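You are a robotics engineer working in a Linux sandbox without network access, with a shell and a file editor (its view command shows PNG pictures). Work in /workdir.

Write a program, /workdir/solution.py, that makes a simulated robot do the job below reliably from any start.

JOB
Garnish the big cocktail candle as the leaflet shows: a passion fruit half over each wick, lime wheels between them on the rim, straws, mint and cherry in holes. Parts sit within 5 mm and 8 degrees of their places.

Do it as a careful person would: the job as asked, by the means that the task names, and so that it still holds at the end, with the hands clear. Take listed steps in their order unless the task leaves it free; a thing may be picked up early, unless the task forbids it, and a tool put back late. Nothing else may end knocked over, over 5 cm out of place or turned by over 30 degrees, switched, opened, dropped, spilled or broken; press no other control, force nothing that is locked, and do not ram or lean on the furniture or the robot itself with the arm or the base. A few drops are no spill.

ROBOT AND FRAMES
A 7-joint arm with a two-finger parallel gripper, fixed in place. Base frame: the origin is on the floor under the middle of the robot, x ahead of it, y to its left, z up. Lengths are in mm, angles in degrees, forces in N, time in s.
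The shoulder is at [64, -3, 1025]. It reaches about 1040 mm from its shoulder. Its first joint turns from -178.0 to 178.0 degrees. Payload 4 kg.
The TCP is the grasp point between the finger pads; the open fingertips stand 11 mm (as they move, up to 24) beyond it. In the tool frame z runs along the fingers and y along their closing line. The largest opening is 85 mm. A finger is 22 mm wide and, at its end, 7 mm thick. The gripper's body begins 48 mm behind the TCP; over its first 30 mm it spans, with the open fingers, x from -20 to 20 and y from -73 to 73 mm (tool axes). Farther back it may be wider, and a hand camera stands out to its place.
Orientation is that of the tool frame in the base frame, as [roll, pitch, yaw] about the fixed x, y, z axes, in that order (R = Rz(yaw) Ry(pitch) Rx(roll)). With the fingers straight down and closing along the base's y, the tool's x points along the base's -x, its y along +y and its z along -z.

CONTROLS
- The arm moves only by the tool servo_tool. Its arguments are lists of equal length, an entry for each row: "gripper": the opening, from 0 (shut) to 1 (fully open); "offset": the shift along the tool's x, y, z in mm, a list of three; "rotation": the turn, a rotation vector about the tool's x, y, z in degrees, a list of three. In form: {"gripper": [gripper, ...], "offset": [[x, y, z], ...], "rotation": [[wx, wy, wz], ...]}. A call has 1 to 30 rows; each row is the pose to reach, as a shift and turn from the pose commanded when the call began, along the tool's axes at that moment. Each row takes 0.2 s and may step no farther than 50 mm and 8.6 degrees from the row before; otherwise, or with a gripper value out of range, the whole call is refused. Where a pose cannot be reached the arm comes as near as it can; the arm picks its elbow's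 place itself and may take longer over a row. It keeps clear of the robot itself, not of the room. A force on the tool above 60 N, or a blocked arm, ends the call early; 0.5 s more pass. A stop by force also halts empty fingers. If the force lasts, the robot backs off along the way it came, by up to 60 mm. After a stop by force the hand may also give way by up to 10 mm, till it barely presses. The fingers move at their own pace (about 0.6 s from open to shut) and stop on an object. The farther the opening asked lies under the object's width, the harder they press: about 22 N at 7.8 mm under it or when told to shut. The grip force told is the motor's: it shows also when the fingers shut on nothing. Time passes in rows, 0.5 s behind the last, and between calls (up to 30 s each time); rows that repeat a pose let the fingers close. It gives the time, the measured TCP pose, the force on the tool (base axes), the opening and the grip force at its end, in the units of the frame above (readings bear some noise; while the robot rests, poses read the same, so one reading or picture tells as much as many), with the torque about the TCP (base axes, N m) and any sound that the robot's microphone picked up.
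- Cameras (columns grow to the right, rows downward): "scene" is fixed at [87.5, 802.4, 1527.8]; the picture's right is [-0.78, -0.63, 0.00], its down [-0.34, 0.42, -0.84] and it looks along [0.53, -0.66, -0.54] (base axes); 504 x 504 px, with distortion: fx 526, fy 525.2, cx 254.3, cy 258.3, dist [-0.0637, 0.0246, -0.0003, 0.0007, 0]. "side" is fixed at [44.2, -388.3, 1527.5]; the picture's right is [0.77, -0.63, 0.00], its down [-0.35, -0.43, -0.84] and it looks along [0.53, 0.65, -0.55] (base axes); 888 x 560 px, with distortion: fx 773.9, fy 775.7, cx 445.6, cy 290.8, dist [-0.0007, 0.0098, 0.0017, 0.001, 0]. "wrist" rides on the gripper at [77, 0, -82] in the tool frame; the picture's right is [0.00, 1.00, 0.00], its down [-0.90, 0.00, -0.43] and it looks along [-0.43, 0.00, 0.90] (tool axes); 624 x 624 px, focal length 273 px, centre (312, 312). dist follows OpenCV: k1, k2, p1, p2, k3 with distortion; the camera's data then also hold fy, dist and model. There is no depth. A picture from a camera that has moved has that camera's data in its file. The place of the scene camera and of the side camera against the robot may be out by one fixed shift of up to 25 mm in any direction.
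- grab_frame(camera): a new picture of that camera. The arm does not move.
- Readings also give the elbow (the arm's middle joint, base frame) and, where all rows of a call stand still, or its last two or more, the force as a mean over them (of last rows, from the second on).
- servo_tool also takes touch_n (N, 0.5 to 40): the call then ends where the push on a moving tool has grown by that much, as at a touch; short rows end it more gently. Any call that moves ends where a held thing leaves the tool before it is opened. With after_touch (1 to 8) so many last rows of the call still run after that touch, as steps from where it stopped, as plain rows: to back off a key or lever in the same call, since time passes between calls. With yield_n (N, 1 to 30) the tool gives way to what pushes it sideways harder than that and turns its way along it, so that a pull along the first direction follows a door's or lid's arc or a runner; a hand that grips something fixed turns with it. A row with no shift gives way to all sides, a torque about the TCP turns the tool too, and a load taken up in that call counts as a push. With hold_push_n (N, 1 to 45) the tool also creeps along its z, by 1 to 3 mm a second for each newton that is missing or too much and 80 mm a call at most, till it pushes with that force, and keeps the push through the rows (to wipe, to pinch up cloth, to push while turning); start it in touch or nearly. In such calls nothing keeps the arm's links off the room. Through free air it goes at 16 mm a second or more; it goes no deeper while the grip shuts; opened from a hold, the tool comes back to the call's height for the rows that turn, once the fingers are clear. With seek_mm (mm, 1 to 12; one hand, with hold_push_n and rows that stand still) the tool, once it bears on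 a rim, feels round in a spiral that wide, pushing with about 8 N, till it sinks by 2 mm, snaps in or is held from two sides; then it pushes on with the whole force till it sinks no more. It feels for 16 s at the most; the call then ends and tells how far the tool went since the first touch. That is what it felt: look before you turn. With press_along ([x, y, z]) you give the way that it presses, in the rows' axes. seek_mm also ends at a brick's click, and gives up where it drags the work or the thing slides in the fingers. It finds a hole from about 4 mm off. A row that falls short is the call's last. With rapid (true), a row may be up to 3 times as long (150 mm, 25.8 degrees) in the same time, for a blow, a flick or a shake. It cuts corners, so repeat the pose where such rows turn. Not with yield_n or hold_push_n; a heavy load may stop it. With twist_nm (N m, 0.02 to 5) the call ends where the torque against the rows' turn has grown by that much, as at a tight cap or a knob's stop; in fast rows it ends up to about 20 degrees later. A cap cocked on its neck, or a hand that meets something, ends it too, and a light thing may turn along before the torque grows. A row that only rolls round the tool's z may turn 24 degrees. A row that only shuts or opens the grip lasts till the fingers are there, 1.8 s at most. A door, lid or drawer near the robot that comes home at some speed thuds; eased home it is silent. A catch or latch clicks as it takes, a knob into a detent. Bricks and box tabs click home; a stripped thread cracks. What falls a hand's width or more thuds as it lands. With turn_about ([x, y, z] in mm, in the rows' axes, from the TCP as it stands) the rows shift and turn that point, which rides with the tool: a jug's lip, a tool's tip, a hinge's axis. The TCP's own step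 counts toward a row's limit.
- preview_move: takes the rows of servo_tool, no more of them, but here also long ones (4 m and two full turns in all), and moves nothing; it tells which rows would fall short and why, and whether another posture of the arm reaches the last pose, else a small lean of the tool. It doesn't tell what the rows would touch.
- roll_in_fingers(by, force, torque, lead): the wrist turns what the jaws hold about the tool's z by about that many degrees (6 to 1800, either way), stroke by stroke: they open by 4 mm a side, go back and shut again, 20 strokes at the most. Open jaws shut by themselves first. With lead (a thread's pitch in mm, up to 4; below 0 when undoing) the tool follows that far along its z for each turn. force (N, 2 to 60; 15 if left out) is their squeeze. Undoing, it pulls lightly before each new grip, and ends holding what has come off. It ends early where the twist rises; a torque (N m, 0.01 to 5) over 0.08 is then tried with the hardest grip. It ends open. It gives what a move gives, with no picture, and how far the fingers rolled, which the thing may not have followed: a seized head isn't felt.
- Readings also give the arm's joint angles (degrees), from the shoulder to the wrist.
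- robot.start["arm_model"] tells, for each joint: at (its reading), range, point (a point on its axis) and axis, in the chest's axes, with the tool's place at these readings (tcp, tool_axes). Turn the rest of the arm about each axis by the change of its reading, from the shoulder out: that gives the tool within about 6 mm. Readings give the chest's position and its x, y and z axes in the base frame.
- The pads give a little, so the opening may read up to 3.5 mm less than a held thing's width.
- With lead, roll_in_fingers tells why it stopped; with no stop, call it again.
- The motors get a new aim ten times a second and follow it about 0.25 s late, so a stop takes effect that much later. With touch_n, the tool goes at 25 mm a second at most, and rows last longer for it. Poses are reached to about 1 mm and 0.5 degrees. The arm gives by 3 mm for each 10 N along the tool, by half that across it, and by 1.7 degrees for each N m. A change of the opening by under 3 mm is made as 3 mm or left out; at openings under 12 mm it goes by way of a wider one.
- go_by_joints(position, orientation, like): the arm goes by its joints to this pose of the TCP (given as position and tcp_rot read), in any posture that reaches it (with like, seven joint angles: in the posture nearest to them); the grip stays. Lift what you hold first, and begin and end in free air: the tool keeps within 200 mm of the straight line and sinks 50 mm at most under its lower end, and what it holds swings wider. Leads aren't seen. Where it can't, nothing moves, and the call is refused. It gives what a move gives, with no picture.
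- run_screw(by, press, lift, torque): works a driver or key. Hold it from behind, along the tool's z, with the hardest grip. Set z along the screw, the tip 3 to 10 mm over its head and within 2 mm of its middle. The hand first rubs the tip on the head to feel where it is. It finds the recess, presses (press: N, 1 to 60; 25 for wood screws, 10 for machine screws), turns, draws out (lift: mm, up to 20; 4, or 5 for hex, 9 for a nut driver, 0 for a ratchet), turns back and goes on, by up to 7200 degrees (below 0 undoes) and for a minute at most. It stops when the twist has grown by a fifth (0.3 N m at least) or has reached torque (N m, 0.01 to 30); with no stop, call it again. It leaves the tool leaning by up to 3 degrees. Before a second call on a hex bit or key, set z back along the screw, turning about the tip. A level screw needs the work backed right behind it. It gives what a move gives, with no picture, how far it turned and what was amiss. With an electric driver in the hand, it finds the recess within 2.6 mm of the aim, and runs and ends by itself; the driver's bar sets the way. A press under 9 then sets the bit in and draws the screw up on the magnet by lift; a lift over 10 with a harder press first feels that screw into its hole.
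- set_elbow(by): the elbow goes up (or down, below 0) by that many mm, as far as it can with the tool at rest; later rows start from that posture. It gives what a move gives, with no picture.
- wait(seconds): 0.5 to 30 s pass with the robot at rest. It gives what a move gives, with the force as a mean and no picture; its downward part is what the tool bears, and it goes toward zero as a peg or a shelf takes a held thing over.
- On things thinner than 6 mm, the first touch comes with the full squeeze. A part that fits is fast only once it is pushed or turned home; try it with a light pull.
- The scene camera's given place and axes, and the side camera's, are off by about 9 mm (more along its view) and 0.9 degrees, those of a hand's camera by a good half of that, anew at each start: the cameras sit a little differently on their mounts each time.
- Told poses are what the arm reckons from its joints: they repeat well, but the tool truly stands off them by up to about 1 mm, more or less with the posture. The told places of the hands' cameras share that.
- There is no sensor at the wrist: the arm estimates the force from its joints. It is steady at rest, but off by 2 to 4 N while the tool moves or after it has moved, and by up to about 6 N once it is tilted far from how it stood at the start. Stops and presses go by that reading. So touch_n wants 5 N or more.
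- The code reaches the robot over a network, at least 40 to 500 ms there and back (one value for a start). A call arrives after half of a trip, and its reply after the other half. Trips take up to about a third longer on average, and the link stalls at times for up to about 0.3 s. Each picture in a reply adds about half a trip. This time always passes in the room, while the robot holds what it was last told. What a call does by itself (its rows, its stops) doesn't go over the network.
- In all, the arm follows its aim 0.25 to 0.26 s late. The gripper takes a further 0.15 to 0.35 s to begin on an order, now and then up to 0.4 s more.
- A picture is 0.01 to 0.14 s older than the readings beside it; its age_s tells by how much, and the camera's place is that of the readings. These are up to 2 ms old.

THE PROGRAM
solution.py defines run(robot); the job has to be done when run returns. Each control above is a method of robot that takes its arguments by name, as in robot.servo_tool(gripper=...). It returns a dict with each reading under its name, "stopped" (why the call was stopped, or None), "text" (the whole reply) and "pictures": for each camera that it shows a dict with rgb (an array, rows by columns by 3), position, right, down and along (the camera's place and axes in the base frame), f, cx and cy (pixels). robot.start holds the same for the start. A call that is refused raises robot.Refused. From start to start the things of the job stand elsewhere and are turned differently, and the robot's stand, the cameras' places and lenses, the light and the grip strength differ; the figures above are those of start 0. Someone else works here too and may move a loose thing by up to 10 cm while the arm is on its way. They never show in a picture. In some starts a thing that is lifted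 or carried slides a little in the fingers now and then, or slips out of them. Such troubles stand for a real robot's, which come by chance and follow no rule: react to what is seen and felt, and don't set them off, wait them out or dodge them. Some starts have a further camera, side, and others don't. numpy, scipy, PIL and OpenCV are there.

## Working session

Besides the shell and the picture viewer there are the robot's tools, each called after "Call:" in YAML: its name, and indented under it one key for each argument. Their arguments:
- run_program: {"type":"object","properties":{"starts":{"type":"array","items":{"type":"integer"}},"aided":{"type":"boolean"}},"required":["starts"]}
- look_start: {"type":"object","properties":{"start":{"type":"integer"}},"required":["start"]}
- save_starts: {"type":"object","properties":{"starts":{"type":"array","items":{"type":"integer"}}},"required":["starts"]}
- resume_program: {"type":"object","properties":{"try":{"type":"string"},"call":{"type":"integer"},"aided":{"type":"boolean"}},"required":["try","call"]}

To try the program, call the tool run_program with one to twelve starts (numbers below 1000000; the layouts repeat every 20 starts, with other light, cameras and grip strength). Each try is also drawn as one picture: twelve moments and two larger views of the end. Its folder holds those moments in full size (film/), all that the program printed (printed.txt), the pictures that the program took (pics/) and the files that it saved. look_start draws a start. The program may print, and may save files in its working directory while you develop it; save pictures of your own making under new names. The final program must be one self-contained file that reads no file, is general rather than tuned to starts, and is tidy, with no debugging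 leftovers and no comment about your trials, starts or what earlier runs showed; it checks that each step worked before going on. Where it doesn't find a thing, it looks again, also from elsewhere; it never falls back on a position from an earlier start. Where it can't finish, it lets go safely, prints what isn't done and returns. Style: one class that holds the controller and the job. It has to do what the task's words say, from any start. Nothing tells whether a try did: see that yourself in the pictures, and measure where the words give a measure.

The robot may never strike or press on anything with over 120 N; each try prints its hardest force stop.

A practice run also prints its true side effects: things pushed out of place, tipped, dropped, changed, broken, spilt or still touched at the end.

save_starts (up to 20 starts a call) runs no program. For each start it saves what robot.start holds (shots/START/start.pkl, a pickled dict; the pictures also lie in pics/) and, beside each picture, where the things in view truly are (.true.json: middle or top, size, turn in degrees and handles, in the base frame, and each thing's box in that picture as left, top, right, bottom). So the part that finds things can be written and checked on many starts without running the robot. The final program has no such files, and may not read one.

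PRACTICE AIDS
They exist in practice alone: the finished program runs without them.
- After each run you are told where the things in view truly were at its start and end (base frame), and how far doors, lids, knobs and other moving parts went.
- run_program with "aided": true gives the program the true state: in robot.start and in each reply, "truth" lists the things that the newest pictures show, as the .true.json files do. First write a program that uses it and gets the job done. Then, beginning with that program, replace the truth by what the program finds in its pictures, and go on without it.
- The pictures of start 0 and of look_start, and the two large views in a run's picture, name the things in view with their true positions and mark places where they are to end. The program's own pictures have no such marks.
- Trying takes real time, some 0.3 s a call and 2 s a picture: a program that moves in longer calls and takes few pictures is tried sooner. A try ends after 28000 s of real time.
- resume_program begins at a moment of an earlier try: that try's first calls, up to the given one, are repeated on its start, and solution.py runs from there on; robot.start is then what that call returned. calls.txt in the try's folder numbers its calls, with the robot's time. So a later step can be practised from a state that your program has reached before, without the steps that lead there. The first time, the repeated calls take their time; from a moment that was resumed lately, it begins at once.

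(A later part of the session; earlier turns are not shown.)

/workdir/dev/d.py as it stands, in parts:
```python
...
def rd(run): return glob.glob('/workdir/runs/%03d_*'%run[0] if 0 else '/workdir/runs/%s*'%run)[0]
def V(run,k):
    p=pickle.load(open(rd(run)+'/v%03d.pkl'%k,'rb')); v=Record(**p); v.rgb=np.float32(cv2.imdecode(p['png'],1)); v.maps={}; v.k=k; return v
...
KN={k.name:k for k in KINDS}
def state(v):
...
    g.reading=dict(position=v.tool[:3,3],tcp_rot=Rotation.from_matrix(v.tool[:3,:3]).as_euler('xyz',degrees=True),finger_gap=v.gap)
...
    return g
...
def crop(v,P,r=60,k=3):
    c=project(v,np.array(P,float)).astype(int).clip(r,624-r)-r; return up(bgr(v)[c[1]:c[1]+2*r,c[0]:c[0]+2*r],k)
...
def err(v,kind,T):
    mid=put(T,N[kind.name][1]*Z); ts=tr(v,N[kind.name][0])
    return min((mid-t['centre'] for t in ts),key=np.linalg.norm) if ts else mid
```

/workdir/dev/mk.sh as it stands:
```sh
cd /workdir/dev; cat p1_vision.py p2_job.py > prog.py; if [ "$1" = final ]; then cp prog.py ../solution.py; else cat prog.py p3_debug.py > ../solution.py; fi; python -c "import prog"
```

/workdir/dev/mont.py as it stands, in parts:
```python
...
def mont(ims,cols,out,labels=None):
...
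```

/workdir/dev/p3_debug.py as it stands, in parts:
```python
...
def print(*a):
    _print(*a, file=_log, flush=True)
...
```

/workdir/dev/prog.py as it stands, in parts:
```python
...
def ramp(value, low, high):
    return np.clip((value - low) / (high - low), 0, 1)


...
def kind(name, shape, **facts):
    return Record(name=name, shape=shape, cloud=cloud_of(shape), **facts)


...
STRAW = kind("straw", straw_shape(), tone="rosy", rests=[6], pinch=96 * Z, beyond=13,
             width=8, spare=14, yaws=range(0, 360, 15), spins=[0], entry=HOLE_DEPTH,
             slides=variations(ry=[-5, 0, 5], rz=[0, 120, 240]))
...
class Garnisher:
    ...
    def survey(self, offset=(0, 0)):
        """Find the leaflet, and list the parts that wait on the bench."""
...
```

```bash
cd /workdir/dev && sed -n 420,590p p2_job.py; cat p3_debug.py p4_collect.py d.py an.py; sh mk.sh final
```

```text
        return False

    def pick(self, place):
        """Take a part for this place, looking again and from elsewhere till one is found."""
        for offset in ((0, 0), (0, 0), (0, 0), (60, 150), (60, -150), (-60, 0), (120, 0), None):
            waiting = [part for part in self.loose if part.kind is place.kind]
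            if waiting:
                part = max(waiting, key=lambda part: part.score)
                grasp = self.examine(part, place)
                if grasp is not None and self.take(part, grasp):
                    return
            if offset:
                self.opening = FULL_GAP
                self.survey(offset)
        raise Trouble(f"no {place.kind.name} could be found and taken")

    # ------------------------------------------------------------ placing

    def measure_held(self, view):
        """Fit the part in the fingers, where it may have slid; False if it doesn't show."""
        kind, guess, others = self.held.kind, view.tool @ self.held.pose, self.occluders(self.held)
        axes = Rotation.align_vectors([-guess[:3, 2], view.tool[:3, 1]], [Z, Y], [np.inf, 1])[0].as_matrix()
        slack, floor = np.array([3, 1.5, 3, 5, 5, 5]), self.candle[2, 3] + 1
        found = self.fit_part(kind, guess, [view], slack, kind.slides, others, floor, axes)
        if found.score < 0.6:
            starts = [far + near for far in variations(x=[-9, 0, 9], z=[-7, 0, 7], ry=[-16, 0, 16]) for near in kind.slides[::2]]
            farther = self.fit_part(kind, guess, [view], 3 * slack, starts, others, floor, axes)
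            found = farther if farther.score > found.score + 0.15 else found
        self.held.score = found.score
        if found.score > 0.45:
            self.held.pose = np.linalg.inv(view.tool) @ found.pose
        return found.score > 0.45

    def tool_for(self, seat, rise=0.0):
        """The tool pose that holds the part `rise` above this seat."""
        return shifted(self.candle @ seat, rise * Z) @ np.linalg.inv(self.held.pose)

    def seat_now(self, place, seat):
        """For a round part, this seat with the turn that the part has in the fingers."""
        return self.turned_like(place.kind, seat, np.linalg.inv(self.candle) @ self.tool @ self.held.pose)

    def line_up(self, place):
        """Bring the part to hover straight over its seat, by sight; returns that seat."""
        rise = place.kind.entry + HOVER
        for attempt in range(4):
            seat = self.best_seat(place, self.held.pose).seat
            self.travel(self.raised(self.tool_for(seat, rise)))
            for _ in range(5):
                view = self.look()
                seen, tracked = self.measure_held(view), self.track_candle(view)
                if tracked is False or (tracked is None and attempt == 0):
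                    break
                seat = self.seat_now(place, seat)
                goal = self.tool_for(seat, rise)
                miss = (self.candle @ seat - self.tool @ self.held.pose)[:3, 3] + rise * Z
                if not (self.move(shifted(goal, max(0, -miss[2] - 20) * Z), 10, 2 * TOUCH) and self.move(goal, 5, TOUCH)):
                    break
                if self.settle(goal) and seen and np.linalg.norm(miss[:2]) < 2 and abs(miss[2]) < 12:
                    return seat
            self.check_candle()
        raise Trouble(f"the {place.kind.name} could not be lined up with its place")

    def lower(self, place, seat, nudge):
        """Lower the part into its seat by feel; True once it is seen to be there."""
        kind = place.kind
        if not (self.move(self.tool_for(seat, kind.entry + 6), 4, TOUCH) and self.measure_held(self.look())):
            return False
        seat = self.seat_now(place, seat)
        goal = shifted(self.tool_for(seat), nudge * radial(bearing(self.tool[:3, 1]) + 90))
        for rise, step in ((kind.entry + 4, 2), (kind.entry - 6, 1), (4, 2), (-2, 1)):
            if not self.move(shifted(goal, rise * Z), step, TOUCH):
                break
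        view = self.look()
        seen, frame = self.measure_held(view), self.tool @ self.held.pose
        miss = put(frame, kind.shape.centre) - put(self.candle @ seat, kind.shape.centre)
        there = miss[2] < 8 and np.linalg.norm(miss[:2]) < 6 and angle_between(frame[:3, 2], Z) < 12
        return seen and there and self.track_candle(view) is not False

    def let_go(self):
        width, self.held = self.reading["finger_gap"], None
        self.grip(width + RELEASE)
        self.move(shifted(self.tool, APPROACH * Z), 8)

    def insert(self, place):
        for nudge in (0, 0, 1.5, -1.5, 3, -3):
            seat = self.line_up(place)
            start = self.tool
            if self.lower(place, seat, nudge):
                self.let_go()
                self.seated.append(Record(place=place, pose=seat))
                return
            self.move(shifted(self.tool, (start - self.tool)[2, 3] * Z), 5)
        raise Trouble(f"the {place.kind.name} did not go into its place")

    def put_back(self):
        """Set the part in the fingers down where it was taken."""
        home = self.held.home @ np.linalg.inv(self.held.pose)
        self.travel(shifted(home, APPROACH * Z))
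        self.move(home, 2, TOUCH)
        self.let_go()

    # ------------------------------------------------------------ checking

    def sits(self, part, views):
        found = self.fit_seated(part, views)
        part.found = found
        return found.score > 0.45 and found.shift < 5 and found.tilt < 8

    def inspect(self):
        """Look the candle over from three sides, and strike off the parts that don't sit in their places."""
        self.opening = FULL_GAP
        self.check_candle()
        views = [self.view] + [self.look_at(self.candle[:3, 3] + 30 * Z, yaw, -5, 210) for yaw in (100, 260)]
        self.seated = [part for part in self.seated if self.sits(part, views)]

    def garnish(self, place):
        """Bring a part to this place, and see that it stays there."""
        try:
            self.pick(place)
            self.insert(place)
        except Slipped:
            self.inspect()
            self.survey()
            return
        self.opening = FULL_GAP
        self.travel(self.raised(self.tool))
        if not self.sits(self.seated[-1], [self.look()]) or not self.open_places():
            self.inspect()

    # ------------------------------------------------------------ the whole job

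    def get_ready(self):
        self.move(self.raised(shifted(self.tool, max(0, self.bench + 390 - self.tool[2, 3]) * Z)))
        angles = Rotation.from_matrix(hand(180, -10)).as_euler("xyz", degrees=True)
        self.reading = self.robot.go_by_joints(position=[450, 0, self.bench + 390], orientation=angles.tolist(),
                                               like=[0, 10, 0, 70, 0, 100, 0])
        self.calibrate()
        self.survey()

    def withdraw(self):
        """End with empty fingers, well clear of everything."""
        try:
            if self.held:
                self.put_back()
        except (Trouble, Slipped) as trouble:
            print(f"A part could not be put back: {trouble or 'it slipped'}.")
        self.move(self.raised(shifted(self.tool, max(0, self.bench + 300 - self.tool[2, 3]) * Z)))

    def run(self):
        try:
            self.get_ready()
            for _ in range(2 * len(PLACES)):
                if self.open_places():
                    self.garnish(self.open_places()[0])
        except (Trouble, self.robot.Refused) as trouble:
            print(f"Stopped: {trouble}.")
        self.withdraw()
        missing = ", ".join(place.kind.name for place in self.open_places())
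        print(f"Not done; still to be placed: {missing}." if missing else "The candle is garnished.")


def run(robot):
    Garnisher(robot).run()


# ---- development wrapper
import pickle as _pk, time as _time, traceback as _tb
np.set_printoptions(precision=1, suppress=True, linewidth=200)
_log = open("log.txt", "w"); _print = print
def print(*a):
    _print(*a, file=_log, flush=True)
    if str(a[0]).startswith(("Stopped", "A part", "Not done", "The candle", "Traceback", "time")): _print(*a)
_N = {"passion fruit half": ("pass", 10.5), "lime wheel": ("lime", 0), "mint sprig": ("mint", 48.5), "cherry pick": ("cher", 40), "straw": ("stri", 55)}
class _Spy:
    def __init__(s, r): s.r = r; s.start = r.start; s.Refused = r.Refused; s.truth = r.start.get("truth"); s.n = 0; s.seen = {}
    def __getattr__(s, k):
        f = getattr(s.r, k)
        def g(**kw):
            o = f(**kw); s.n += 1
            if k == "grab_frame": s.truth = o.get("truth")
            if o.get("stopped"): print("   stop[%d] t=%.0f" % (s.n, o["time"]), o["stopped"], np.array(o["position"]), np.array(o["wrist_force"]), o["finger_gap"])
            return o
        return g
def _err(self, kind, frame, axes=np.eye(3)):
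    T = [t for t in (self.robot.truth or []) if t["name"].startswith(_N[kind.name][0])]
    mid = put(frame, _N[kind.name][1] * Z)
    if not T: return "at %s tilt %.1f" % (mid, angle_between(frame[:3, 2], Z))
    t = min(T, key=lambda t: np.linalg.norm(t["centre"] - mid))
    return "err %s tilt %.1f/%s" % ((mid - t["centre"]) @ axes, angle_between(frame[:3, 2], Z), t["tilt"])
def yaw_of(r): return (bearing(r[:3, 1]) - 90) % 360
class _Dev(Garnisher):
    k = 0
    def look(self):
        v = super().look(); self.k += 1; v.k = self.k
        _pk.dump(dict(png=cv2.imencode(".png", v.rgb.clip(0, 255).astype(np.uint8))[1], tool=v.tool, camera=v.camera, gap=v.gap, focal=v.focal, centre=v.centre, truth=self.robot.truth, call=self.robot.n,
                      candle=self.candle, bench=self.bench, mount=self.mount, leaflet=self.leaflet, held=self.held and (self.held.kind.name, self.held.pose), seated=[([p is q.place for p in PLACES].index(True), q.pose) for q in self.seated], loose=[(p.kind.name, p.pose) for p in self.loose]), open("v%03d.pkl" % self.k, "wb"))
        for t in self.robot.truth or []:
            if "centre" in t and t["name"][:4] in ("big ", "pick", "frui", "garn"):
                old = self.robot.seen.get(t["name"])
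                if old and (np.linalg.norm(np.subtract(old[0], t["centre"])) > 1.8 or abs(old[1] - t["yaw"]) > 1.5): print("   MOVED v%d" % self.k, t["name"], old, t["centre"], t["yaw"])
                self.robot.seen[t["name"]] = (t["centre"], t["yaw"])
        return v
    def calibrate(self):
        super().calibrate(); d = np.linalg.inv(CAMERA_MOUNT) @ self.mount
        print("cal v%d" % self.k, d[:3, 3], turn_of(d[:3, :3]), self.candle[:3, 3], "%.1f" % bearing(self.candle[:3, 0]), [(t["centre"], t["yaw"] - 90) for t in self.robot.truth or [] if t["name"].startswith("big")])
    def survey(self, *a, **k):
        t = _time.process_time(); r = super().survey(*a, **k); print("survey v%d %.1fs" % (self.k, _time.process_time() - t), " | ".join("%s %.2f %s" % (p.kind.name[:2], p.score, p.pose[:2, 3].round().astype(int)) for p in self.loose), "leaflet", None if self.leaflet is None else self.leaflet[:2, 3], [np.array(t["centre"][:2]) - [96.5, 210] for t in self.robot.truth or [] if t["name"].startswith("garn")]); return r
    def examine(self, part, place):
        g = super().examine(part, place); print("examine v%d c%d t=%.0f" % (self.k, self.robot.n, self.reading["time"]), part.kind.name, "%.2f" % part.score, _err(self, part.kind, part.pose), None if g is None else "yaw %.0f tilt %.0f" % (yaw_of(g[:3, :3]), angle_between(g[:3, 2], -Z))); return g
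    def move(self, target, *a, **k):
        r = super().move(target, *a, **k); e = np.linalg.norm((self.tool - target)[:3, 3])
        if r and e > 3: print("   SHORT c%d" % self.robot.n, "%.1f" % e, target[:3, 3], "strain %.0f twist %.0f" % (strain(target), twist(target)), self.reading["joint angles"])
        return r
    def grip(self, o):
        super().grip(o)
        if o == 0: print("  shut", self.reading["finger_gap"], self.reading["finger_force"], np.array(self.reading["wrist_force"]))
    def take(self, part, grasp):
        r = super().take(part, grasp); print("  take", r, "%.2f" % part.score, self.reading["finger_gap"], self.reading["joint angles"]); return r
    def measure_held(self, view, *a, **k):
        old = self.held.pose; r = super().measure_held(view, *a, **k); c = self.held.kind.pinch
        print("  held v%d %.2f" % (view.k, self.held.score), _err(self, self.held.kind, view.tool @ self.held.pose, view.tool[:3, :3]), "moved", put(self.held.pose, c) - put(old, c), turn_of(self.held.pose[:3, :3] @ old[:3, :3].T), "z %.1f yaw %.0f lean %.0f gap %.1f" % ((view.tool @ self.held.pose)[2, 3] - self.candle[2, 3], yaw_of(view.tool[:3, :3]), angle_between(view.tool[:3, 2], -Z), view.gap)); return r
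    def track_candle(self, view, *a, **k):
        old = self.candle; r = super().track_candle(view, *a, **k); d = (self.candle - old)[:2, 3]
        if not r or np.linalg.norm(d) > 0.7: print("  track v%d" % view.k, r, d)
        return r
    def sits(self, part, views):
        r = super().sits(part, views); print("  sits v%d" % views[-1].k, r, part.place.kind.name[:2], "%.2f %.1f %.1f" % (part.found.score, part.found.shift, part.found.tilt), _err(self, part.place.kind, self.candle @ part.pose)); return r
def run(robot):
    spy = _Spy(robot); d = _Dev(spy)
    try: d.run()
    except Exception: print(_tb.format_exc())
    print("time", d.reading["time"], "calls", spy.n, "pictures", d.k)

class _Col(_Dev):
    due = None
    def servo(self, shifts, turns, **guard):
        if self.held and self.due is not None:
            run = np.linalg.norm(shifts, axis=1)
            if run[-1] > self.due:
                g = np.where(run > self.due, (self.held.kind.width + 25) / 85, 0.0); self.opening = self.held.kind.width + 25
                self.at = put(self.tool, shifts[np.argmax(run > self.due)]); self.held = None; self.due = None
                self.reading = self.robot.servo_tool(gripper=g.tolist(), offset=np.asarray(shifts).tolist(), rotation=np.asarray(turns).tolist())
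                self.grip(self.opening); raise Slipped
            self.due -= run[-1]
        return super().servo(shifts, turns, **guard)
    def run(self):
        self.get_ready(); rng = np.random.default_rng(int(abs(self.candle[0, 3]) * 1000))
        drops = {int(rng.integers(3)), 3 + int(rng.integers(3)), 3 + int(rng.integers(3)), 6, 7, 8 + int(rng.integers(2)), int(rng.integers(3))}
        for i, place in enumerate(PLACES):
            self.due = rng.uniform(40, 330) if i in drops else None
            try:
                self.pick(place); self.insert(place)
            except Slipped:
                self.opening = FULL_GAP; c = np.append(self.at[:2], self.bench + 40); k = self.k
                for off in ((0, -110, 0), (-60, 0, 0), (40, 20, 0), (0, 110, 0)): self.look_at(c + off, 180, -12, 270, above=65)
                print("DROP", i, place.kind.name, "v", k + 1, self.at, [(t["centre"], t["tilt"], t["yaw"]) for t in self.robot.truth if t["name"].startswith(_N[place.kind.name][0])])
            except Trouble as e:
                print("trouble", e); self.held = None; self.grip(85)
def run(robot):
    spy = _Spy(robot); d = _Col(spy)
    try: d.run()
    except Exception: print(_tb.format_exc())
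    print("time", d.reading["time"], "calls", spy.n, "pictures", d.k)
import sys,pickle,glob,time
from prog import *
import prog
from mont import mont
np.set_printoptions(precision=2,suppress=True,linewidth=190)
def up(i,k): return cv2.resize(i,None,fx=k,fy=k,interpolation=cv2.INTER_CUBIC)
def rd(run): return glob.glob('/workdir/runs/%03d_*'%run[0] if 0 else '/workdir/runs/%s*'%run)[0]
def V(run,k):
    p=pickle.load(open(rd(run)+'/v%03d.pkl'%k,'rb')); v=Record(**p); v.rgb=np.float32(cv2.imdecode(p['png'],1)); v.maps={}; v.k=k; return v
def bgr(v): return np.ascontiguousarray(v.rgb[...,::-1].clip(0,255).astype(np.uint8))
KN={k.name:k for k in KINDS}
def state(v):
    g=Garnisher.__new__(Garnisher); g.candle=v.candle; g.bench=v.bench; g.mount=v.mount; g.opening=v.gap; g.view=v; g.leaflet=getattr(v,'leaflet',None)
    g.reading=dict(position=v.tool[:3,3],tcp_rot=Rotation.from_matrix(v.tool[:3,:3]).as_euler('xyz',degrees=True),finger_gap=v.gap)
    g.held=v.held and Record(kind=KN[v.held[0]],pose=v.held[1]); g.seated=[Record(place=PLACES[i],pose=p) for i,p in v.seated]; g.loose=[Record(kind=KN[n],pose=p) for n,p in v.loose]
    return g
def show(view,shape,T,k=4,r=70,others=(),floor=0):
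    mt=match_edges(shape,T,view,2,others,floor); u=project(view,put(T,mt.points)); e=misses(mt,T)
    c=((u.min(0)+u.max(0))/2 if len(u) else project(view,T[:3,3])).astype(int).clip(r,624-r)-r
    im=up(bgr(view)[c[1]:c[1]+2*r,c[0]:c[0]+2*r],k)
    for q,w,x in zip(u,mt.weight,e): cv2.circle(im,tuple(np.round((q-c+0.5)*k-0.5).astype(int).tolist()),1,(255,255,0) if w>0.25 and abs(x)<1 else (0,0,255),-1)
    return im
def crop(v,P,r=60,k=3):
    c=project(v,np.array(P,float)).astype(int).clip(r,624-r)-r; return up(bgr(v)[c[1]:c[1]+2*r,c[0]:c[0]+2*r],k)
N={"passion fruit half": ("pass", 10.5), "lime wheel": ("lime", 0), "mint sprig": ("mint", 48.5), "cherry pick": ("cher", 40), "straw": ("stri", 55)}
def tr(v,n): return [t for t in v.truth or [] if t['name'].startswith(n)]
def err(v,kind,T):
    mid=put(T,N[kind.name][1]*Z); ts=tr(v,N[kind.name][0])
    return min((mid-t['centre'] for t in ts),key=np.linalg.norm) if ts else mid
import sys,re,glob,numpy as np
for f in sorted(glob.glob('/workdir/runs/%s*/log.txt'%sys.argv[1])):
    L=open(f).read().splitlines(); print('==',f.split('/')[-2],L[-1]); ns=0
    for l in L:
        show=False
        if l.startswith('survey'): ns+=1; show=ns>1 or l.count('|')!=9
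        elif 'held v' in l:
            m=re.search(r'held v\d+ (\S+) .*moved \[(.*?)\] \[(.*?)\]',l); a=np.array(m.group(2).split(),float); b=np.array(m.group(3).split(),float)
            show=np.linalg.norm(a)>3.5 or np.linalg.norm(b[:2])>4.5 or float(m.group(1))<0.62
        elif 'sits v' in l:
            m=re.search(r'(True|False) \w\w (\S+) (\S+) (\S+)',l); show=m.group(1)=='False' or float(m.group(2))<0.55 or float(m.group(3))>4.2 or float(m.group(4))>6
        elif 'stop[' in l: show='changed by as much' not in l
        elif l.startswith('examine'): show=float(re.search(r' (\d\.\d\d) ',l).group(1))<0.7
        elif l.startswith('  take'): show='False' in l or float(l.split()[2])<0.6
        elif 'track v' in l: show='True' not in l or np.linalg.norm(np.array(re.search(r'\[(.*)\]',l).group(1).split(),float))>2
        elif l.startswith(('  shut','cal v','The candle','time')): show=False
        else: show=True
        if show: print(l[:230])
```

Call:
run_program:
  starts: [100,106]

```text
start 100: the program ran to its end; ended at 638 s after 473 calls; force stops 0; side effects: none; picture: runs/013_start100/film.png
truly, at the start (base frame, mm): big cocktail candle middle [511.0, 178.0, 956.0], turned -96.0 degrees; passion fruit half middle [464.0, 427.0, 919.0], turned -85.0 degrees; passion fruit half middle [530.0, 432.0, 919.0], turned -85.0 degrees; passion fruit half middle [595.0, 437.0, 919.0], turned -85.0 degrees; lime wheel middle [479.0, 338.0, 937.0], turned -85.0 degrees; lime wheel middle [537.0, 342.0, 937.0], turned -85.0 degrees; lime wheel middle [594.0, 347.0, 937.0], turned -85.0 degrees; striped wax straw middle [585.0, -34.0, 961.0], turned -90.0 degrees; striped wax straw middle [584.0, -114.0, 961.0], turned -90.0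 degrees; cherry pick middle [503.0, -115.0, 946.0], turned -90.0 degrees; mint sprig middle [503.0, -34.0, 955.0], turned -91.0 degrees; pick board middle [545.0, -74.0, 915.0], turned -90.0 degrees
truly, at the end (base frame, mm): big cocktail candle middle [511.0, 178.0, 956.0], turned -96.0 degrees; passion fruit half middle [490.0, 148.0, 989.0], turned -42.0 degrees; passion fruit half middle [496.0, 211.0, 989.0], turned 123.0 degrees; passion fruit half middle [547.0, 174.0, 989.0], turned 19.0 degrees; lime wheel middle [557.0, 240.0, 1005.0], turned -126.0 degrees; lime wheel middle [434.0, 187.0, 1005.0], turned -7.0 degrees; lime wheel middle [542.0, 107.0, 1005.0], turned 113.0 degrees; striped wax straw middle [527.0, 141.0, 1005.0], turned -4.0 degrees; striped wax straw middle [535.0, 210.0, 1005.0], turned 140.0 degrees; cherry pick middle [472.0, 183.0, 990.0], turned -96.0 degrees; mint sprig middle [513.0, 177.0, 998.0], turned -6.0 degrees; fruit board middle [533.0, 387.0, 917.0], turned -86.0 degrees; garnish leaflet middle [760.0, 365.0, 1033.0], turned -90.0 degrees; pick board middle [545.0, -74.0, 915.0], turned -90.0 degrees; steel pouring jug middle [859.0, 84.0, 978.0], turned 38.0 degrees
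truly, parts that move: kitchen scale tare button slides from 0 (shut) to 2 (open) mm: -0 at the start, -0 to -0 on the way, -0 at the end
The candle is garnished.

start 106: the program ran to its end; ended at 675 s after 429 calls; force stops 0; side effects: none; picture: runs/013_start106/film.png
truly, at the start (base frame, mm): big cocktail candle middle [437.0, 8.0, 956.0], turned -83.0 degrees; passion fruit half middle [364.0, 275.0, 919.0], turned -90.0 degrees; passion fruit half middle [430.0, 275.0, 919.0], turned -90.0 degrees; passion fruit half middle [496.0, 275.0, 919.0], turned -90.0 degrees; lime wheel middle [372.0, 185.0, 937.0], turned -90.0 degrees; lime wheel middle [430.0, 185.0, 937.0], turned -90.0 degrees; lime wheel middle [488.0, 185.0, 937.0], turned -90.0 degrees; striped wax straw middle [494.0, -172.0, 961.0], turned -92.0 degrees; striped wax straw middle [491.0, -252.0, 961.0], turned -92.0 degrees; cherry pick middle [410.0, -250.0, 946.0], turned -92.0 degrees; mint sprig middle [412.0, -170.0, 955.0], turned -92.0 degrees; pick board middle [453.0, -211.0, 915.0], turned -92.0 degrees; waxy teaspoon middle [671.0, -225.0, 907.0], turned -1.0 degrees
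truly, at the end (base frame, mm): big cocktail candle middle [437.0, 8.0, 956.0], turned -83.0 degrees; passion fruit half middle [423.0, -25.0, 989.0], turned -41.0 degrees; passion fruit half middle [416.0, 37.0, 989.0], turned -173.0 degrees; passion fruit half middle [472.0, 13.0, 989.0], turned 141.0 degrees; lime wheel middle [468.0, 79.0, 1005.0], turned 67.0 degrees; lime wheel middle [360.0, -2.0, 1005.0], turned 7.0 degrees; lime wheel middle [485.0, -54.0, 1005.0], turned -50.0 degrees; striped wax straw middle [453.0, 45.0, 1005.0], turned 74.0 degrees; striped wax straw middle [461.0, -25.0, 1005.0], turned 67.0 degrees; cherry pick middle [398.0, 4.0, 990.0], turned -15.0 degrees; mint sprig middle [440.0, 9.0, 998.0], turned 7.0 degrees; pick board middle [453.0, -211.0, 915.0], turned -92.0 degrees; fruit board middle [430.0, 230.0, 917.0], turned -90.0 degrees; garnish leaflet middle [660.0, 215.0, 1033.0], turned -90.0 degrees; steel pouring jug middle [759.0, -66.0, 978.0], turned 38.0 degrees; waxy teaspoon middle [671.0, -225.0, 907.0], turned -1.0 degrees
truly, parts that move: kitchen scale tare button slides from 0 (shut) to 2 (open) mm: -0 at the start, -0 to -0 on the way, -0 at the end
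The candle is garnished.
```

```bash
cd /workdir/runs; ls 013_start100 | head; ls 013_start100/film; grep -h DROP 012_*/log.txt | cut -c1-260; cat ../dev/mont.py
```

```text
calls.txt
film
film.png
pics
printed.txt
solution.py
00_0s.png
01_28s.png
02_61s.png
03_88s.png
04_113s.png
05_159s.png
06_204s.png
07_287s.png
08_353s.png
09_438s.png
10_604s.png
11_638s.png
DROP 0 passion fruit half v 16 [ 466.8  393.  1062.1] [([422.0, 399.0, 915.0], 166, 176.0), ([530.0, 432.0, 919.0], 0, -85.0), ([595.0, 437.0, 919.0], 0, -85.0)]
DROP 2 passion fruit half v 29 [ 563.5  372.2 1063.7] [([422.0, 399.0, 915.0], 166, 176.0), ([547.0, 175.0, 989.0], 0, -81.0), ([557.0, 363.0, 925.0], 65, -98.0)]
DROP 3 lime wheel v 36 [ 462.4  215.6 1083.9] [([479.0, 337.0, 937.0], 0, -86.0), ([535.0, 342.0, 937.0], 0, -77.0), ([498.0, 152.0, 981.0], 90, 107.0)]
DROP 5 lime wheel v 53 [ 556.   241.4 1025.4] [([541.0, 107.0, 1005.0], 5, 112.0), ([557.0, 241.0, 1005.0], 0, -128.0), ([498.0, 152.0, 981.0], 90, 107.0)]
DROP 6 mint sprig v 60 [ 515.2  146.2 1139.6] [([488.0, 133.0, 999.0], 68, 69.0)]
DROP 7 cherry pick v 67 [ 487.8   16.2 1124.8] [([440.0, 48.0, 907.0], 83, -115.0)]
DROP 9 straw v 81 [ 566.9   26.2 1182. ] [([592.0, 125.0, 904.0], 90, -24.0), ([527.0, 141.0, 1005.0], 0, -54.0)]
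DROP 0 passion fruit half v 16 [ 396.4  107.7 1061.2] [([412.0, 83.0, 911.0], 0, -41.0), ([430.0, 275.0, 919.0], 0, -90.0), ([496.0, 275.0, 919.0], 0, -90.0)]
DROP 2 passion fruit half v 29 [ 494.4  275.6 1030.5] [([412.0, 83.0, 911.0], 0, -41.0), ([472.0, 12.0, 989.0], 0, -82.0), ([494.0, 275.0, 919.0], 0, -84.0)]
DROP 3 lime wheel v 36 [ 487.   185.2 1053.5] [([372.0, 185.0, 937.0], 0, -90.0), ([430.0, 185.0, 937.0], 0, -90.0), ([489.0, 186.0, 937.0], 0, -88.0)]
DROP 5 lime wheel v 50 [ 372.1  184.  1092.9] [([371.0, 185.0, 937.0], 0, -90.0), ([484.0, -54.0, 1005.0], 0, 129.0), ([489.0, 186.0, 937.0], 0, -88.0)]
DROP 6 mint sprig v 57 [ 442.9   -0.7 1138.8] [([440.0, 35.0, 989.0], 83, -27.0)]
DROP 7 cherry pick v 64 [ 401.7 -125.6 1124.7] [([406.0, -94.0, 907.0], 83, -18.0)]
DROP 8 straw v 71 [ 480.8 -112.5 1151.5] [([479.0, -74.0, 954.0], 13, -68.0), ([491.0, -252.0, 961.0], 0, -92.0)]
DROP 0 passion fruit half v 16 [ 414.   275.2 1031.1] [([414.0, 276.0, 919.0], 0, -91.0), ([480.0, 275.0, 919.0], 0, -90.0), ([546.0, 275.0, 919.0], 0, -90.0)]
DROP 1 passion fruit half v 23 [ 499.3  119.5 1063.6] [([414.0, 276.0, 919.0], 0, -91.0), ([509.0, 138.0, 919.0], 180, 33.0), ([546.0, 275.0, 919.0], 0, -90.0)]
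DROP 3 lime wheel v 37 [ 399.5   34.2 1077.9] [([422.0, 185.0, 937.0], 0, -90.0), ([480.0, 185.0, 937.0], 0, -90.0), ([397.0, 34.0, 1005.0], 4, -4.0)]
DROP 5 lime wheel v 51 [ 480.2  185.3 1059.9] [([508.0, -42.0, 1005.0], 5, 114.0), ([479.0, 186.0, 937.0], 0, -90.0), ([396.0, 34.0, 1005.0], 4, -4.0)]
DROP 6 mint sprig v 58 [ 474.1 -115.8 1140.5] [([475.0, -59.0, 948.0], 180, -6.0)]
DROP 7 cherry pick v 65 [ 443.7 -262.1 1125.5] [([453.0, -219.0, 936.0], 83, -46.0)]
DROP 8 straw v 96 [ 535.7 -166.1 1123.2] [([511.0, -92.0, 904.0], 90, -160.0), ([525.0, -278.0, 961.0], 0, -103.0)]
DROP 1 passion fruit half v 22 [ 644.5  273.7 1033.7] [([603.0, 7.0, 989.0], 0, 120.0), ([580.0, 275.0, 919.0], 0, -90.0), ([652.0, 282.0, 919.0], 0, -79.0)]
DROP 2 passion fruit half v 29 [ 579.   248.4 1063.5] [([603.0, 7.0, 989.0], 0, 120.0), ([582.0, 227.0, 919.0], 0, -72.0), ([652.0, 282.0, 919.0], 0, -79.0)]
DROP 3 lime wheel v 36 [ 645.5   33.7 1085.3] [([522.0, 185.0, 937.0], 0, -90.0), ([580.0, 184.0, 937.0], 2, -90.0), ([892.0, -213.0, 924.0], 178, 143.0)]
DROP 4 lime wheel v 47 [ 561.4   59.6 1060.8] [([522.0, 185.0, 937.0], 0, -90.0), ([561.0, 60.0, 1005.0], 0, 99.0), ([891.0, -212.0, 924.0], 176, 143.0)]
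DROP 6 mint sprig v 61 [ 539.6 -116.9 1140.7] [([237.0, -248.0, 6.0], 83, 11.0)]
DROP 7 cherry pick v 68 [ 517.2 -267.3 1125.8] [([407.0, -220.0, 7.0], 83, -15.0)]
DROP 8 straw v 75 [ 584.2 -181.2 1152.9] [([594.0, -178.0, 961.0], 4, -85.0), ([565.0, -75.0, 904.0], 90, -114.0)]
DROP 1 passion fruit half v 23 [ 564.7   64.1 1061.8] [([525.0, 32.0, 989.0], 0, -125.0), ([563.0, 62.0, 989.0], 0, -37.0), ([658.0, 288.0, 919.0], 0, -94.0)]
DROP 2 passion fruit half v 30 [ 653.5  287.  1062.8] [([525.0, 32.0, 989.0], 0, -125.0), ([563.0, 62.0, 989.0], 0, -37.0), ([655.0, 285.0, 919.0], 0, -98.0)]
DROP 6 mint sprig v 58 [ 548.1 -174.1 1085.9] [([648.0, -240.0, 11.0], 83, -65.0)]
DROP 7 cherry pick v 65 [ 540.1 -152.7 1125.1] [([551.0, -90.0, 907.0], 83, -162.0)]
DROP 9 straw v 79 [ 598.4 -118.6 1181.9] [([594.0, -76.0, 954.0], 16, -83.0), ([520.0, -6.0, 1005.0], 0, -81.0)]
DROP 0 passion fruit half v 16 [ 524.1  276.7 1063.2] [([532.0, 180.0, 911.0], 180, 64.0), ([580.0, 375.0, 919.0], 0, -90.0), ([665.0, 394.0, 919.0], 0, -68.0)]
DROP 1 passion fruit half v 23 [ 583.5  307.  1065.1] [([532.0, 180.0, 911.0], 180, 64.0), ([594.0, 353.0, 919.0], 180, 64.0), ([665.0, 394.0, 919.0], 0, -68.0)]
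DROP 3 lime wheel v 36 [ 510.4  211.8 1084.9] [([320.0, 397.0, 3.0], 90, -97.0), ([580.0, 284.0, 937.0], 0, -90.0), ([638.0, 285.0, 937.0], 0, -90.0)]
DROP 4 lime wheel v 43 [ 635.1  284.5 1053.8] [([320.0, 397.0, 3.0], 90, -97.0), ([580.0, 284.0, 937.0], 0, -90.0), ([644.0, 285.0, 938.0], 90, -89.0)]
DROP 6 mint sprig v 57 [ 565.1   26.9 1139.6] [([549.0, 52.0, 989.0], 83, -89.0)]
DROP 7 cherry pick v 64 [ 543.3 -145.  1124.6] [([548.0, -20.0, 937.0], 153, 50.0)]
DROP 8 straw v 71 [ 609.5 -114.6 1152.1] [([637.0, -100.0, 961.0], 0, -95.0), ([619.0, -19.0, 904.0], 90, -140.0)]
import cv2,numpy as np,sys
def mont(ims,cols,out,labels=None):
    h=max(i.shape[0] for i in ims); w=max(i.shape[1] for i in ims)
    rows=(len(ims)+cols-1)//cols
    M=np.zeros((rows*h,cols*w,3),np.uint8)
    for k,i in enumerate(ims):
        i=i.copy()
        if labels: cv2.putText(i,str(labels[k]),(3,14),0,0.5,(0,0,255),1)
        M[k//cols*h:k//cols*h+i.shape[0],k%cols*w:k%cols*w+i.shape[1]]=i
    cv2.imwrite(out,M)
```

View /workdir/runs/013_start106/film.png

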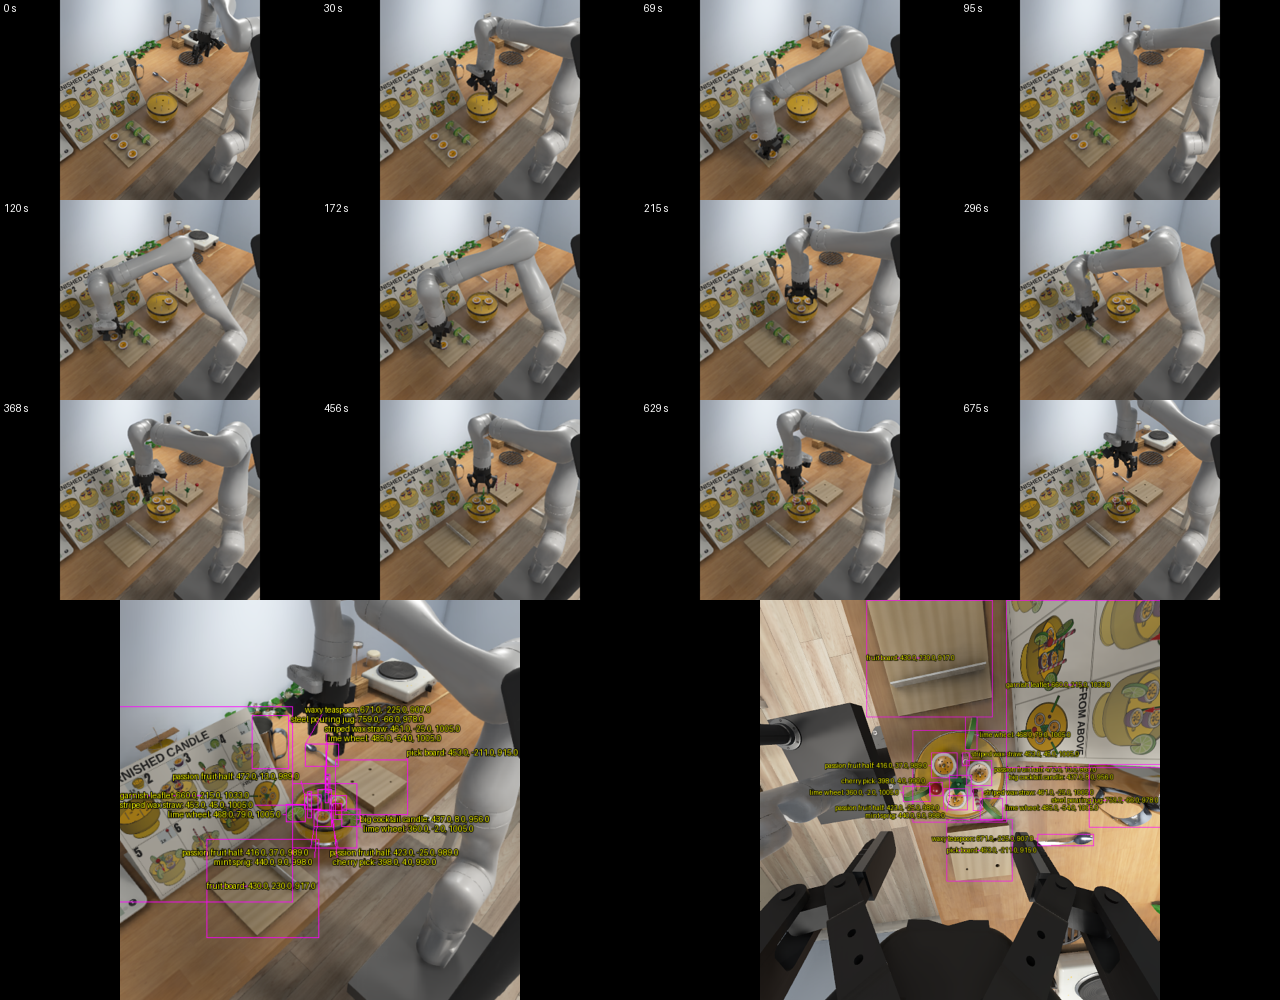

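```bash
cd /workdir/dev; cat > dr.py <<'E'
from d import *
import re
def drops():
    out=[]
    for f in sorted(glob.glob('/workdir/runs/012_*/log.txt')):
        run=f.split('/')[-2]
        for l in open(f):
            m=re.match(r'DROP (\d) (.*) v (\d+) \[(.*?)\] (.*)',l)
            if m: out.append(Record(run=run,i=int(m.group(1)),kind=KN[m.group(2)],k=int(m.group(3)),at=np.array(m.group(4).split(),float),truth=eval(m.group(5))))
    return out
D=drops()
PICK={0:0,1:2,2:2,4:0,5:0,6:0,7:0,11:0,12:0,13:0,15:1,18:0,19:0,20:0,27:1,29:1,32:0,33:0,34:0,35:1,37:2,38:0,39:0,40:1}
if __name__=='__main__':
    ims=[];lab=[]
    for j,t in PICK.items():
        d=D[j]; v=V(d.run,d.k+2); ims.append(cv2.resize(crop(v,d.truth[t][0],r=100,k=1),(260,260))); lab.append('%d %s %s'%(j,d.kind.name[:4],d.truth[t][1]))
    mont(ims,6,'a.png',lab)
E
python dr.py
```

```text
Traceback (most recent call last):
  File "/workdir/dev/dr.py", line 16, in <module>
    d=D[j]; v=V(d.run,d.k+2); ims.append(cv2.resize(crop(v,d.truth[t][0],r=100,k=1),(260,260))); lab.append('%d %s %s'%(j,d.kind.name[:4],d.truth[t][1]))
                                                           ~~~~~~~^^^
IndexError: list index out of range
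```

View /workdir/dev/a.png

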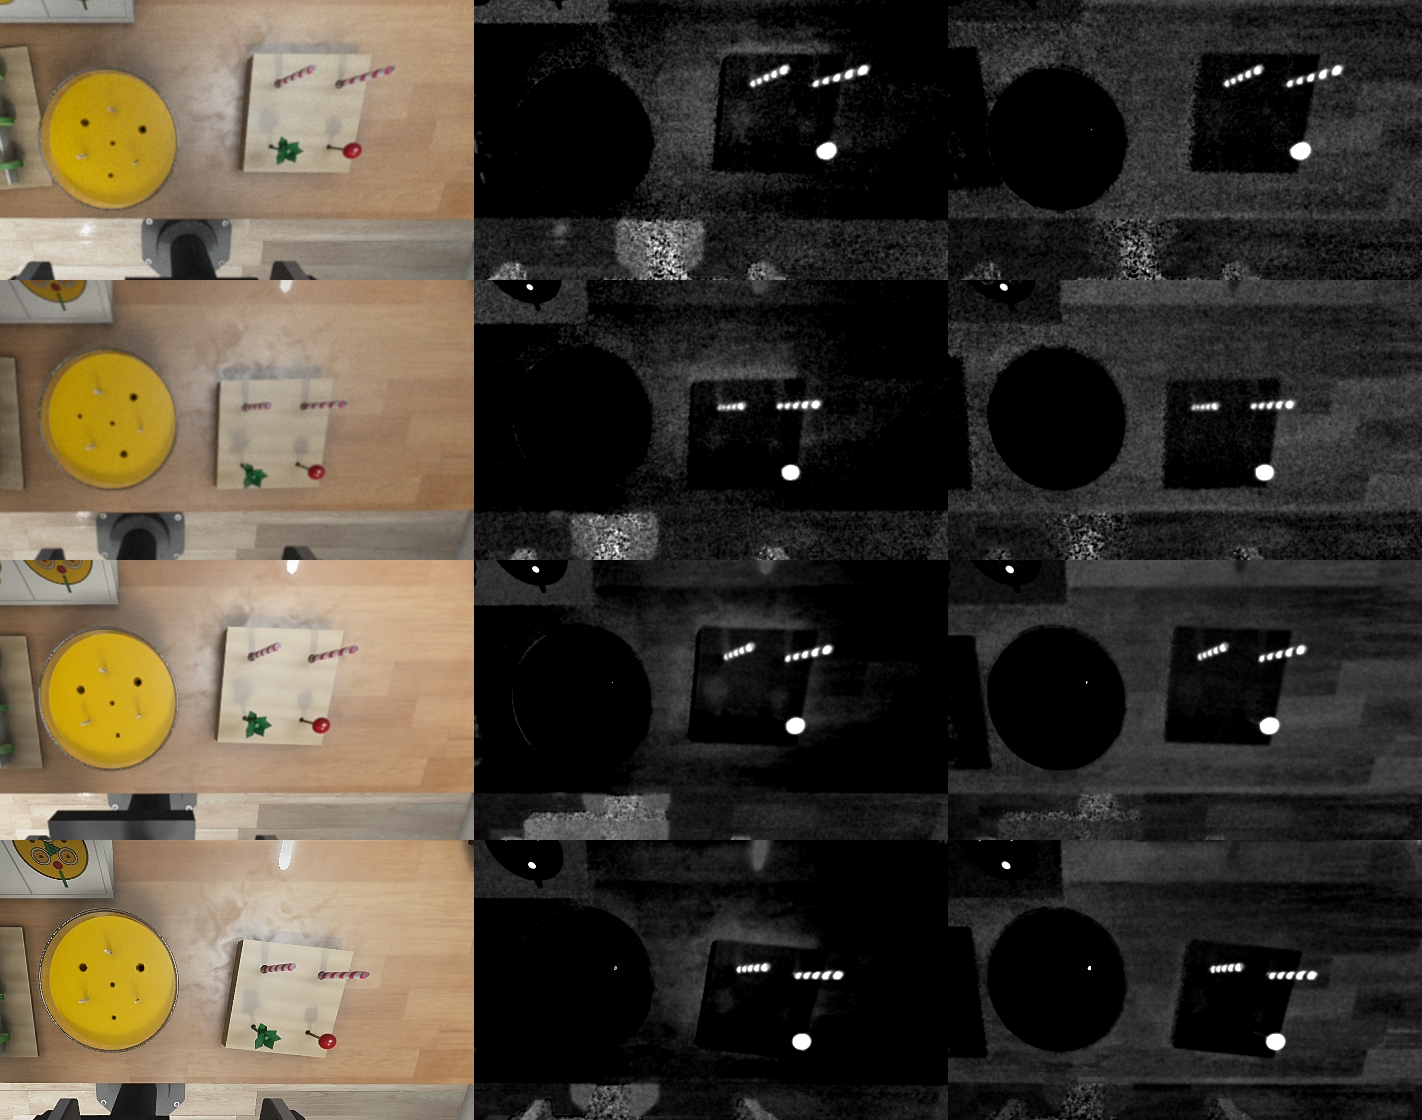

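```bash
cd /workdir/dev; cat t9.py; python - <<'E'
from dr import *
for j,d in enumerate(D): print(j,d.run[-2:],d.kind.name[:4],[t[1] for t in d.truth],end='; ')
E
```

```text
from d import *
for r,ks in [('008_start%d'%s,(10,11,12)) for s in (0,1,3,4)]+[('009_start%d'%s,(10,11,12)) for s in (5,7,8,9,10,12,13,14)]+[('009_start5',(40,41,42)),('009_start10',(21,22,23))]:
    vs=[V(r,k) for k in ks]; g=state(vs[0]); it=iter(vs); g.look_at=lambda *a: next(it,vs[-1]); t=time.time(); g.survey(); t=time.time()-t
    print(r,'%.1fs'%t,' | '.join('%s %.2f %.0f'%(p.kind.name[:2],p.score,np.linalg.norm(err(vs[1],p.kind,p.pose))) for p in g.loose), None if g.leaflet is None else (g.leaflet[:2,3]-np.array(tr(vs[2],'garn')[0]['centre'][:2])+[96.5,210]).round(), g.leaflet is None or round(bearing(g.leaflet[:3,0])))
0 20 pass [166, 0, 0]; 1 20 pass [166, 0, 65]; 2 20 lime [0, 0, 90]; 3 20 lime [5, 0, 90]; 4 20 mint [68]; 5 20 cher [83]; 6 20 stra [90, 0]; 7 26 pass [0, 0, 0]; 8 26 pass [0, 0, 0]; 9 26 lime [0, 0, 0]; 10 26 lime [0, 0, 0]; 11 26 mint [83]; 12 26 cher [83]; 13 26 stra [13, 0]; 14 31 pass [0, 0, 0]; 15 31 pass [0, 180, 0]; 16 31 lime [0, 0, 4]; 17 31 lime [5, 0, 4]; 18 31 mint [180]; 19 31 cher [83]; 20 31 stra [90, 0]; 21 32 pass [0, 0, 0]; 22 32 pass [0, 0, 0]; 23 32 lime [0, 2, 178]; 24 32 lime [0, 0, 176]; 25 32 mint [83]; 26 32 cher [83]; 27 32 stra [4, 90]; 28 33 pass [0, 0, 0]; 29 33 pass [0, 0, 0]; 30 33 mint [83]; 31 33 cher [83]; 32 33 stra [16, 0]; 33 34 pass [180, 0, 0]; 34 34 pass [180, 180, 0]; 35 34 lime [90, 0, 0]; 36 34 lime [90, 0, 90]; 37 34 mint [83]; 38 34 cher [153]; 39 34 stra [0, 90]; 
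```

```bash
cd /workdir/dev; sed -i 's/^PICK=.*/PICK={0:0,1:2,2:2,4:0,5:0,6:0,7:0,11:0,12:0,13:0,15:1,18:0,19:0,20:0,27:1,31:0,32:0,33:0,34:1,36:2,37:0,38:0,39:1}/' dr.py; python dr.py
cat > t9.py <<'E'
from d import *
runs=[f.split('/')[-1] for f in sorted(glob.glob('/workdir/runs/01[012]_*'))]
import re
orig=prog.tone
def alt(view,name):
    if name=='rosy' and name not in view.maps:
        r,g,b=cv2.split(cv2.GaussianBlur(view.rgb,(0,0),0.7)+6); view.maps[name]=(ramp((r-2*g+b)/r,0.08,0.2)*ramp(b/g,0.85,0.95)).astype(np.float32)
    return orig(view,name)
prog.KINDS=(STRAW,)
for r in runs:
    L=open(rd(r)+'/log.txt').read(); k=int(re.search(r'survey v(\d+)',L).group(1)); s=r
    for f in (orig,alt):
        prog.tone=f
        vs=[V(r,j) for j in range(k-3,k+1)]; g=state(vs[0]); it=iter(vs); g.look_at=lambda *a,**k: next(it); g.survey()
        s+='   '+' | '.join('%.2f %.0f'%(p.score,np.linalg.norm(err(vs[1],p.kind,p.pose))) for p in g.loose)
    print(s)
E
python t9.py
```

```text
010_start12   0.51 2   0.68 2 | 0.50 3
010_start13   0.70 3 | 0.68 3   0.74 2 | 0.73 3
010_start14   0.73 2 | 0.66 1   0.78 1 | 0.68 1
010_start15   0.68 1 | 0.65 1   0.73 1 | 0.65 2
010_start16   0.69 2 | 0.67 2   0.75 1 | 0.69 1
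010_start17   0.60 2 | 0.55 2   0.69 2 | 0.57 2
010_start5   0.72 1 | 0.70 1   0.73 1 | 0.71 1
010_start9   0.70 4 | 0.67 4   0.73 4 | 0.68 3
011_start18   0.76 1 | 0.71 2   0.77 1 | 0.74 2
011_start19   0.60 2 | 0.59 2   0.64 1 | 0.61 2
011_start20   0.65 3 | 0.60 4   0.68 3 | 0.68 4
011_start21   0.54 2 | 0.42 3   0.70 2 | 0.64 3
011_start22   0.70 1 | 0.69 2   0.72 1 | 0.72 2
011_start23   0.68 2 | 0.62 3   0.73 2 | 0.70 3
011_start24   0.77 3 | 0.72 4   0.78 3 | 0.76 3
011_start26   0.71 2 | 0.71 2   0.73 3 | 0.72 2
011_start27   0.70 2 | 0.65 1   0.76 1 | 0.75 2
011_start28   0.79 3 | 0.78 4   0.79 3 | 0.79 4
011_start29   0.78 1 | 0.74 1   0.82 1 | 0.75 1
011_start30   0.80 2 | 0.79 2   0.82 2 | 0.81 2
012_start20   0.62 4 | 0.47 3   0.65 4 | 0.61 3
012_start26   0.70 3 | 0.68 3   0.74 3 | 0.73 3
012_start31   0.67 2 | 0.63 3   0.71 3 | 0.69 2
012_start32   0.72 1 | 0.46 3   0.73 1 | 0.72 1
012_start33   0.74 2 | 0.74 2   0.76 2 | 0.76 2
012_start34   0.56 1 | 0.53 2   0.70 1 | 0.65 2
```

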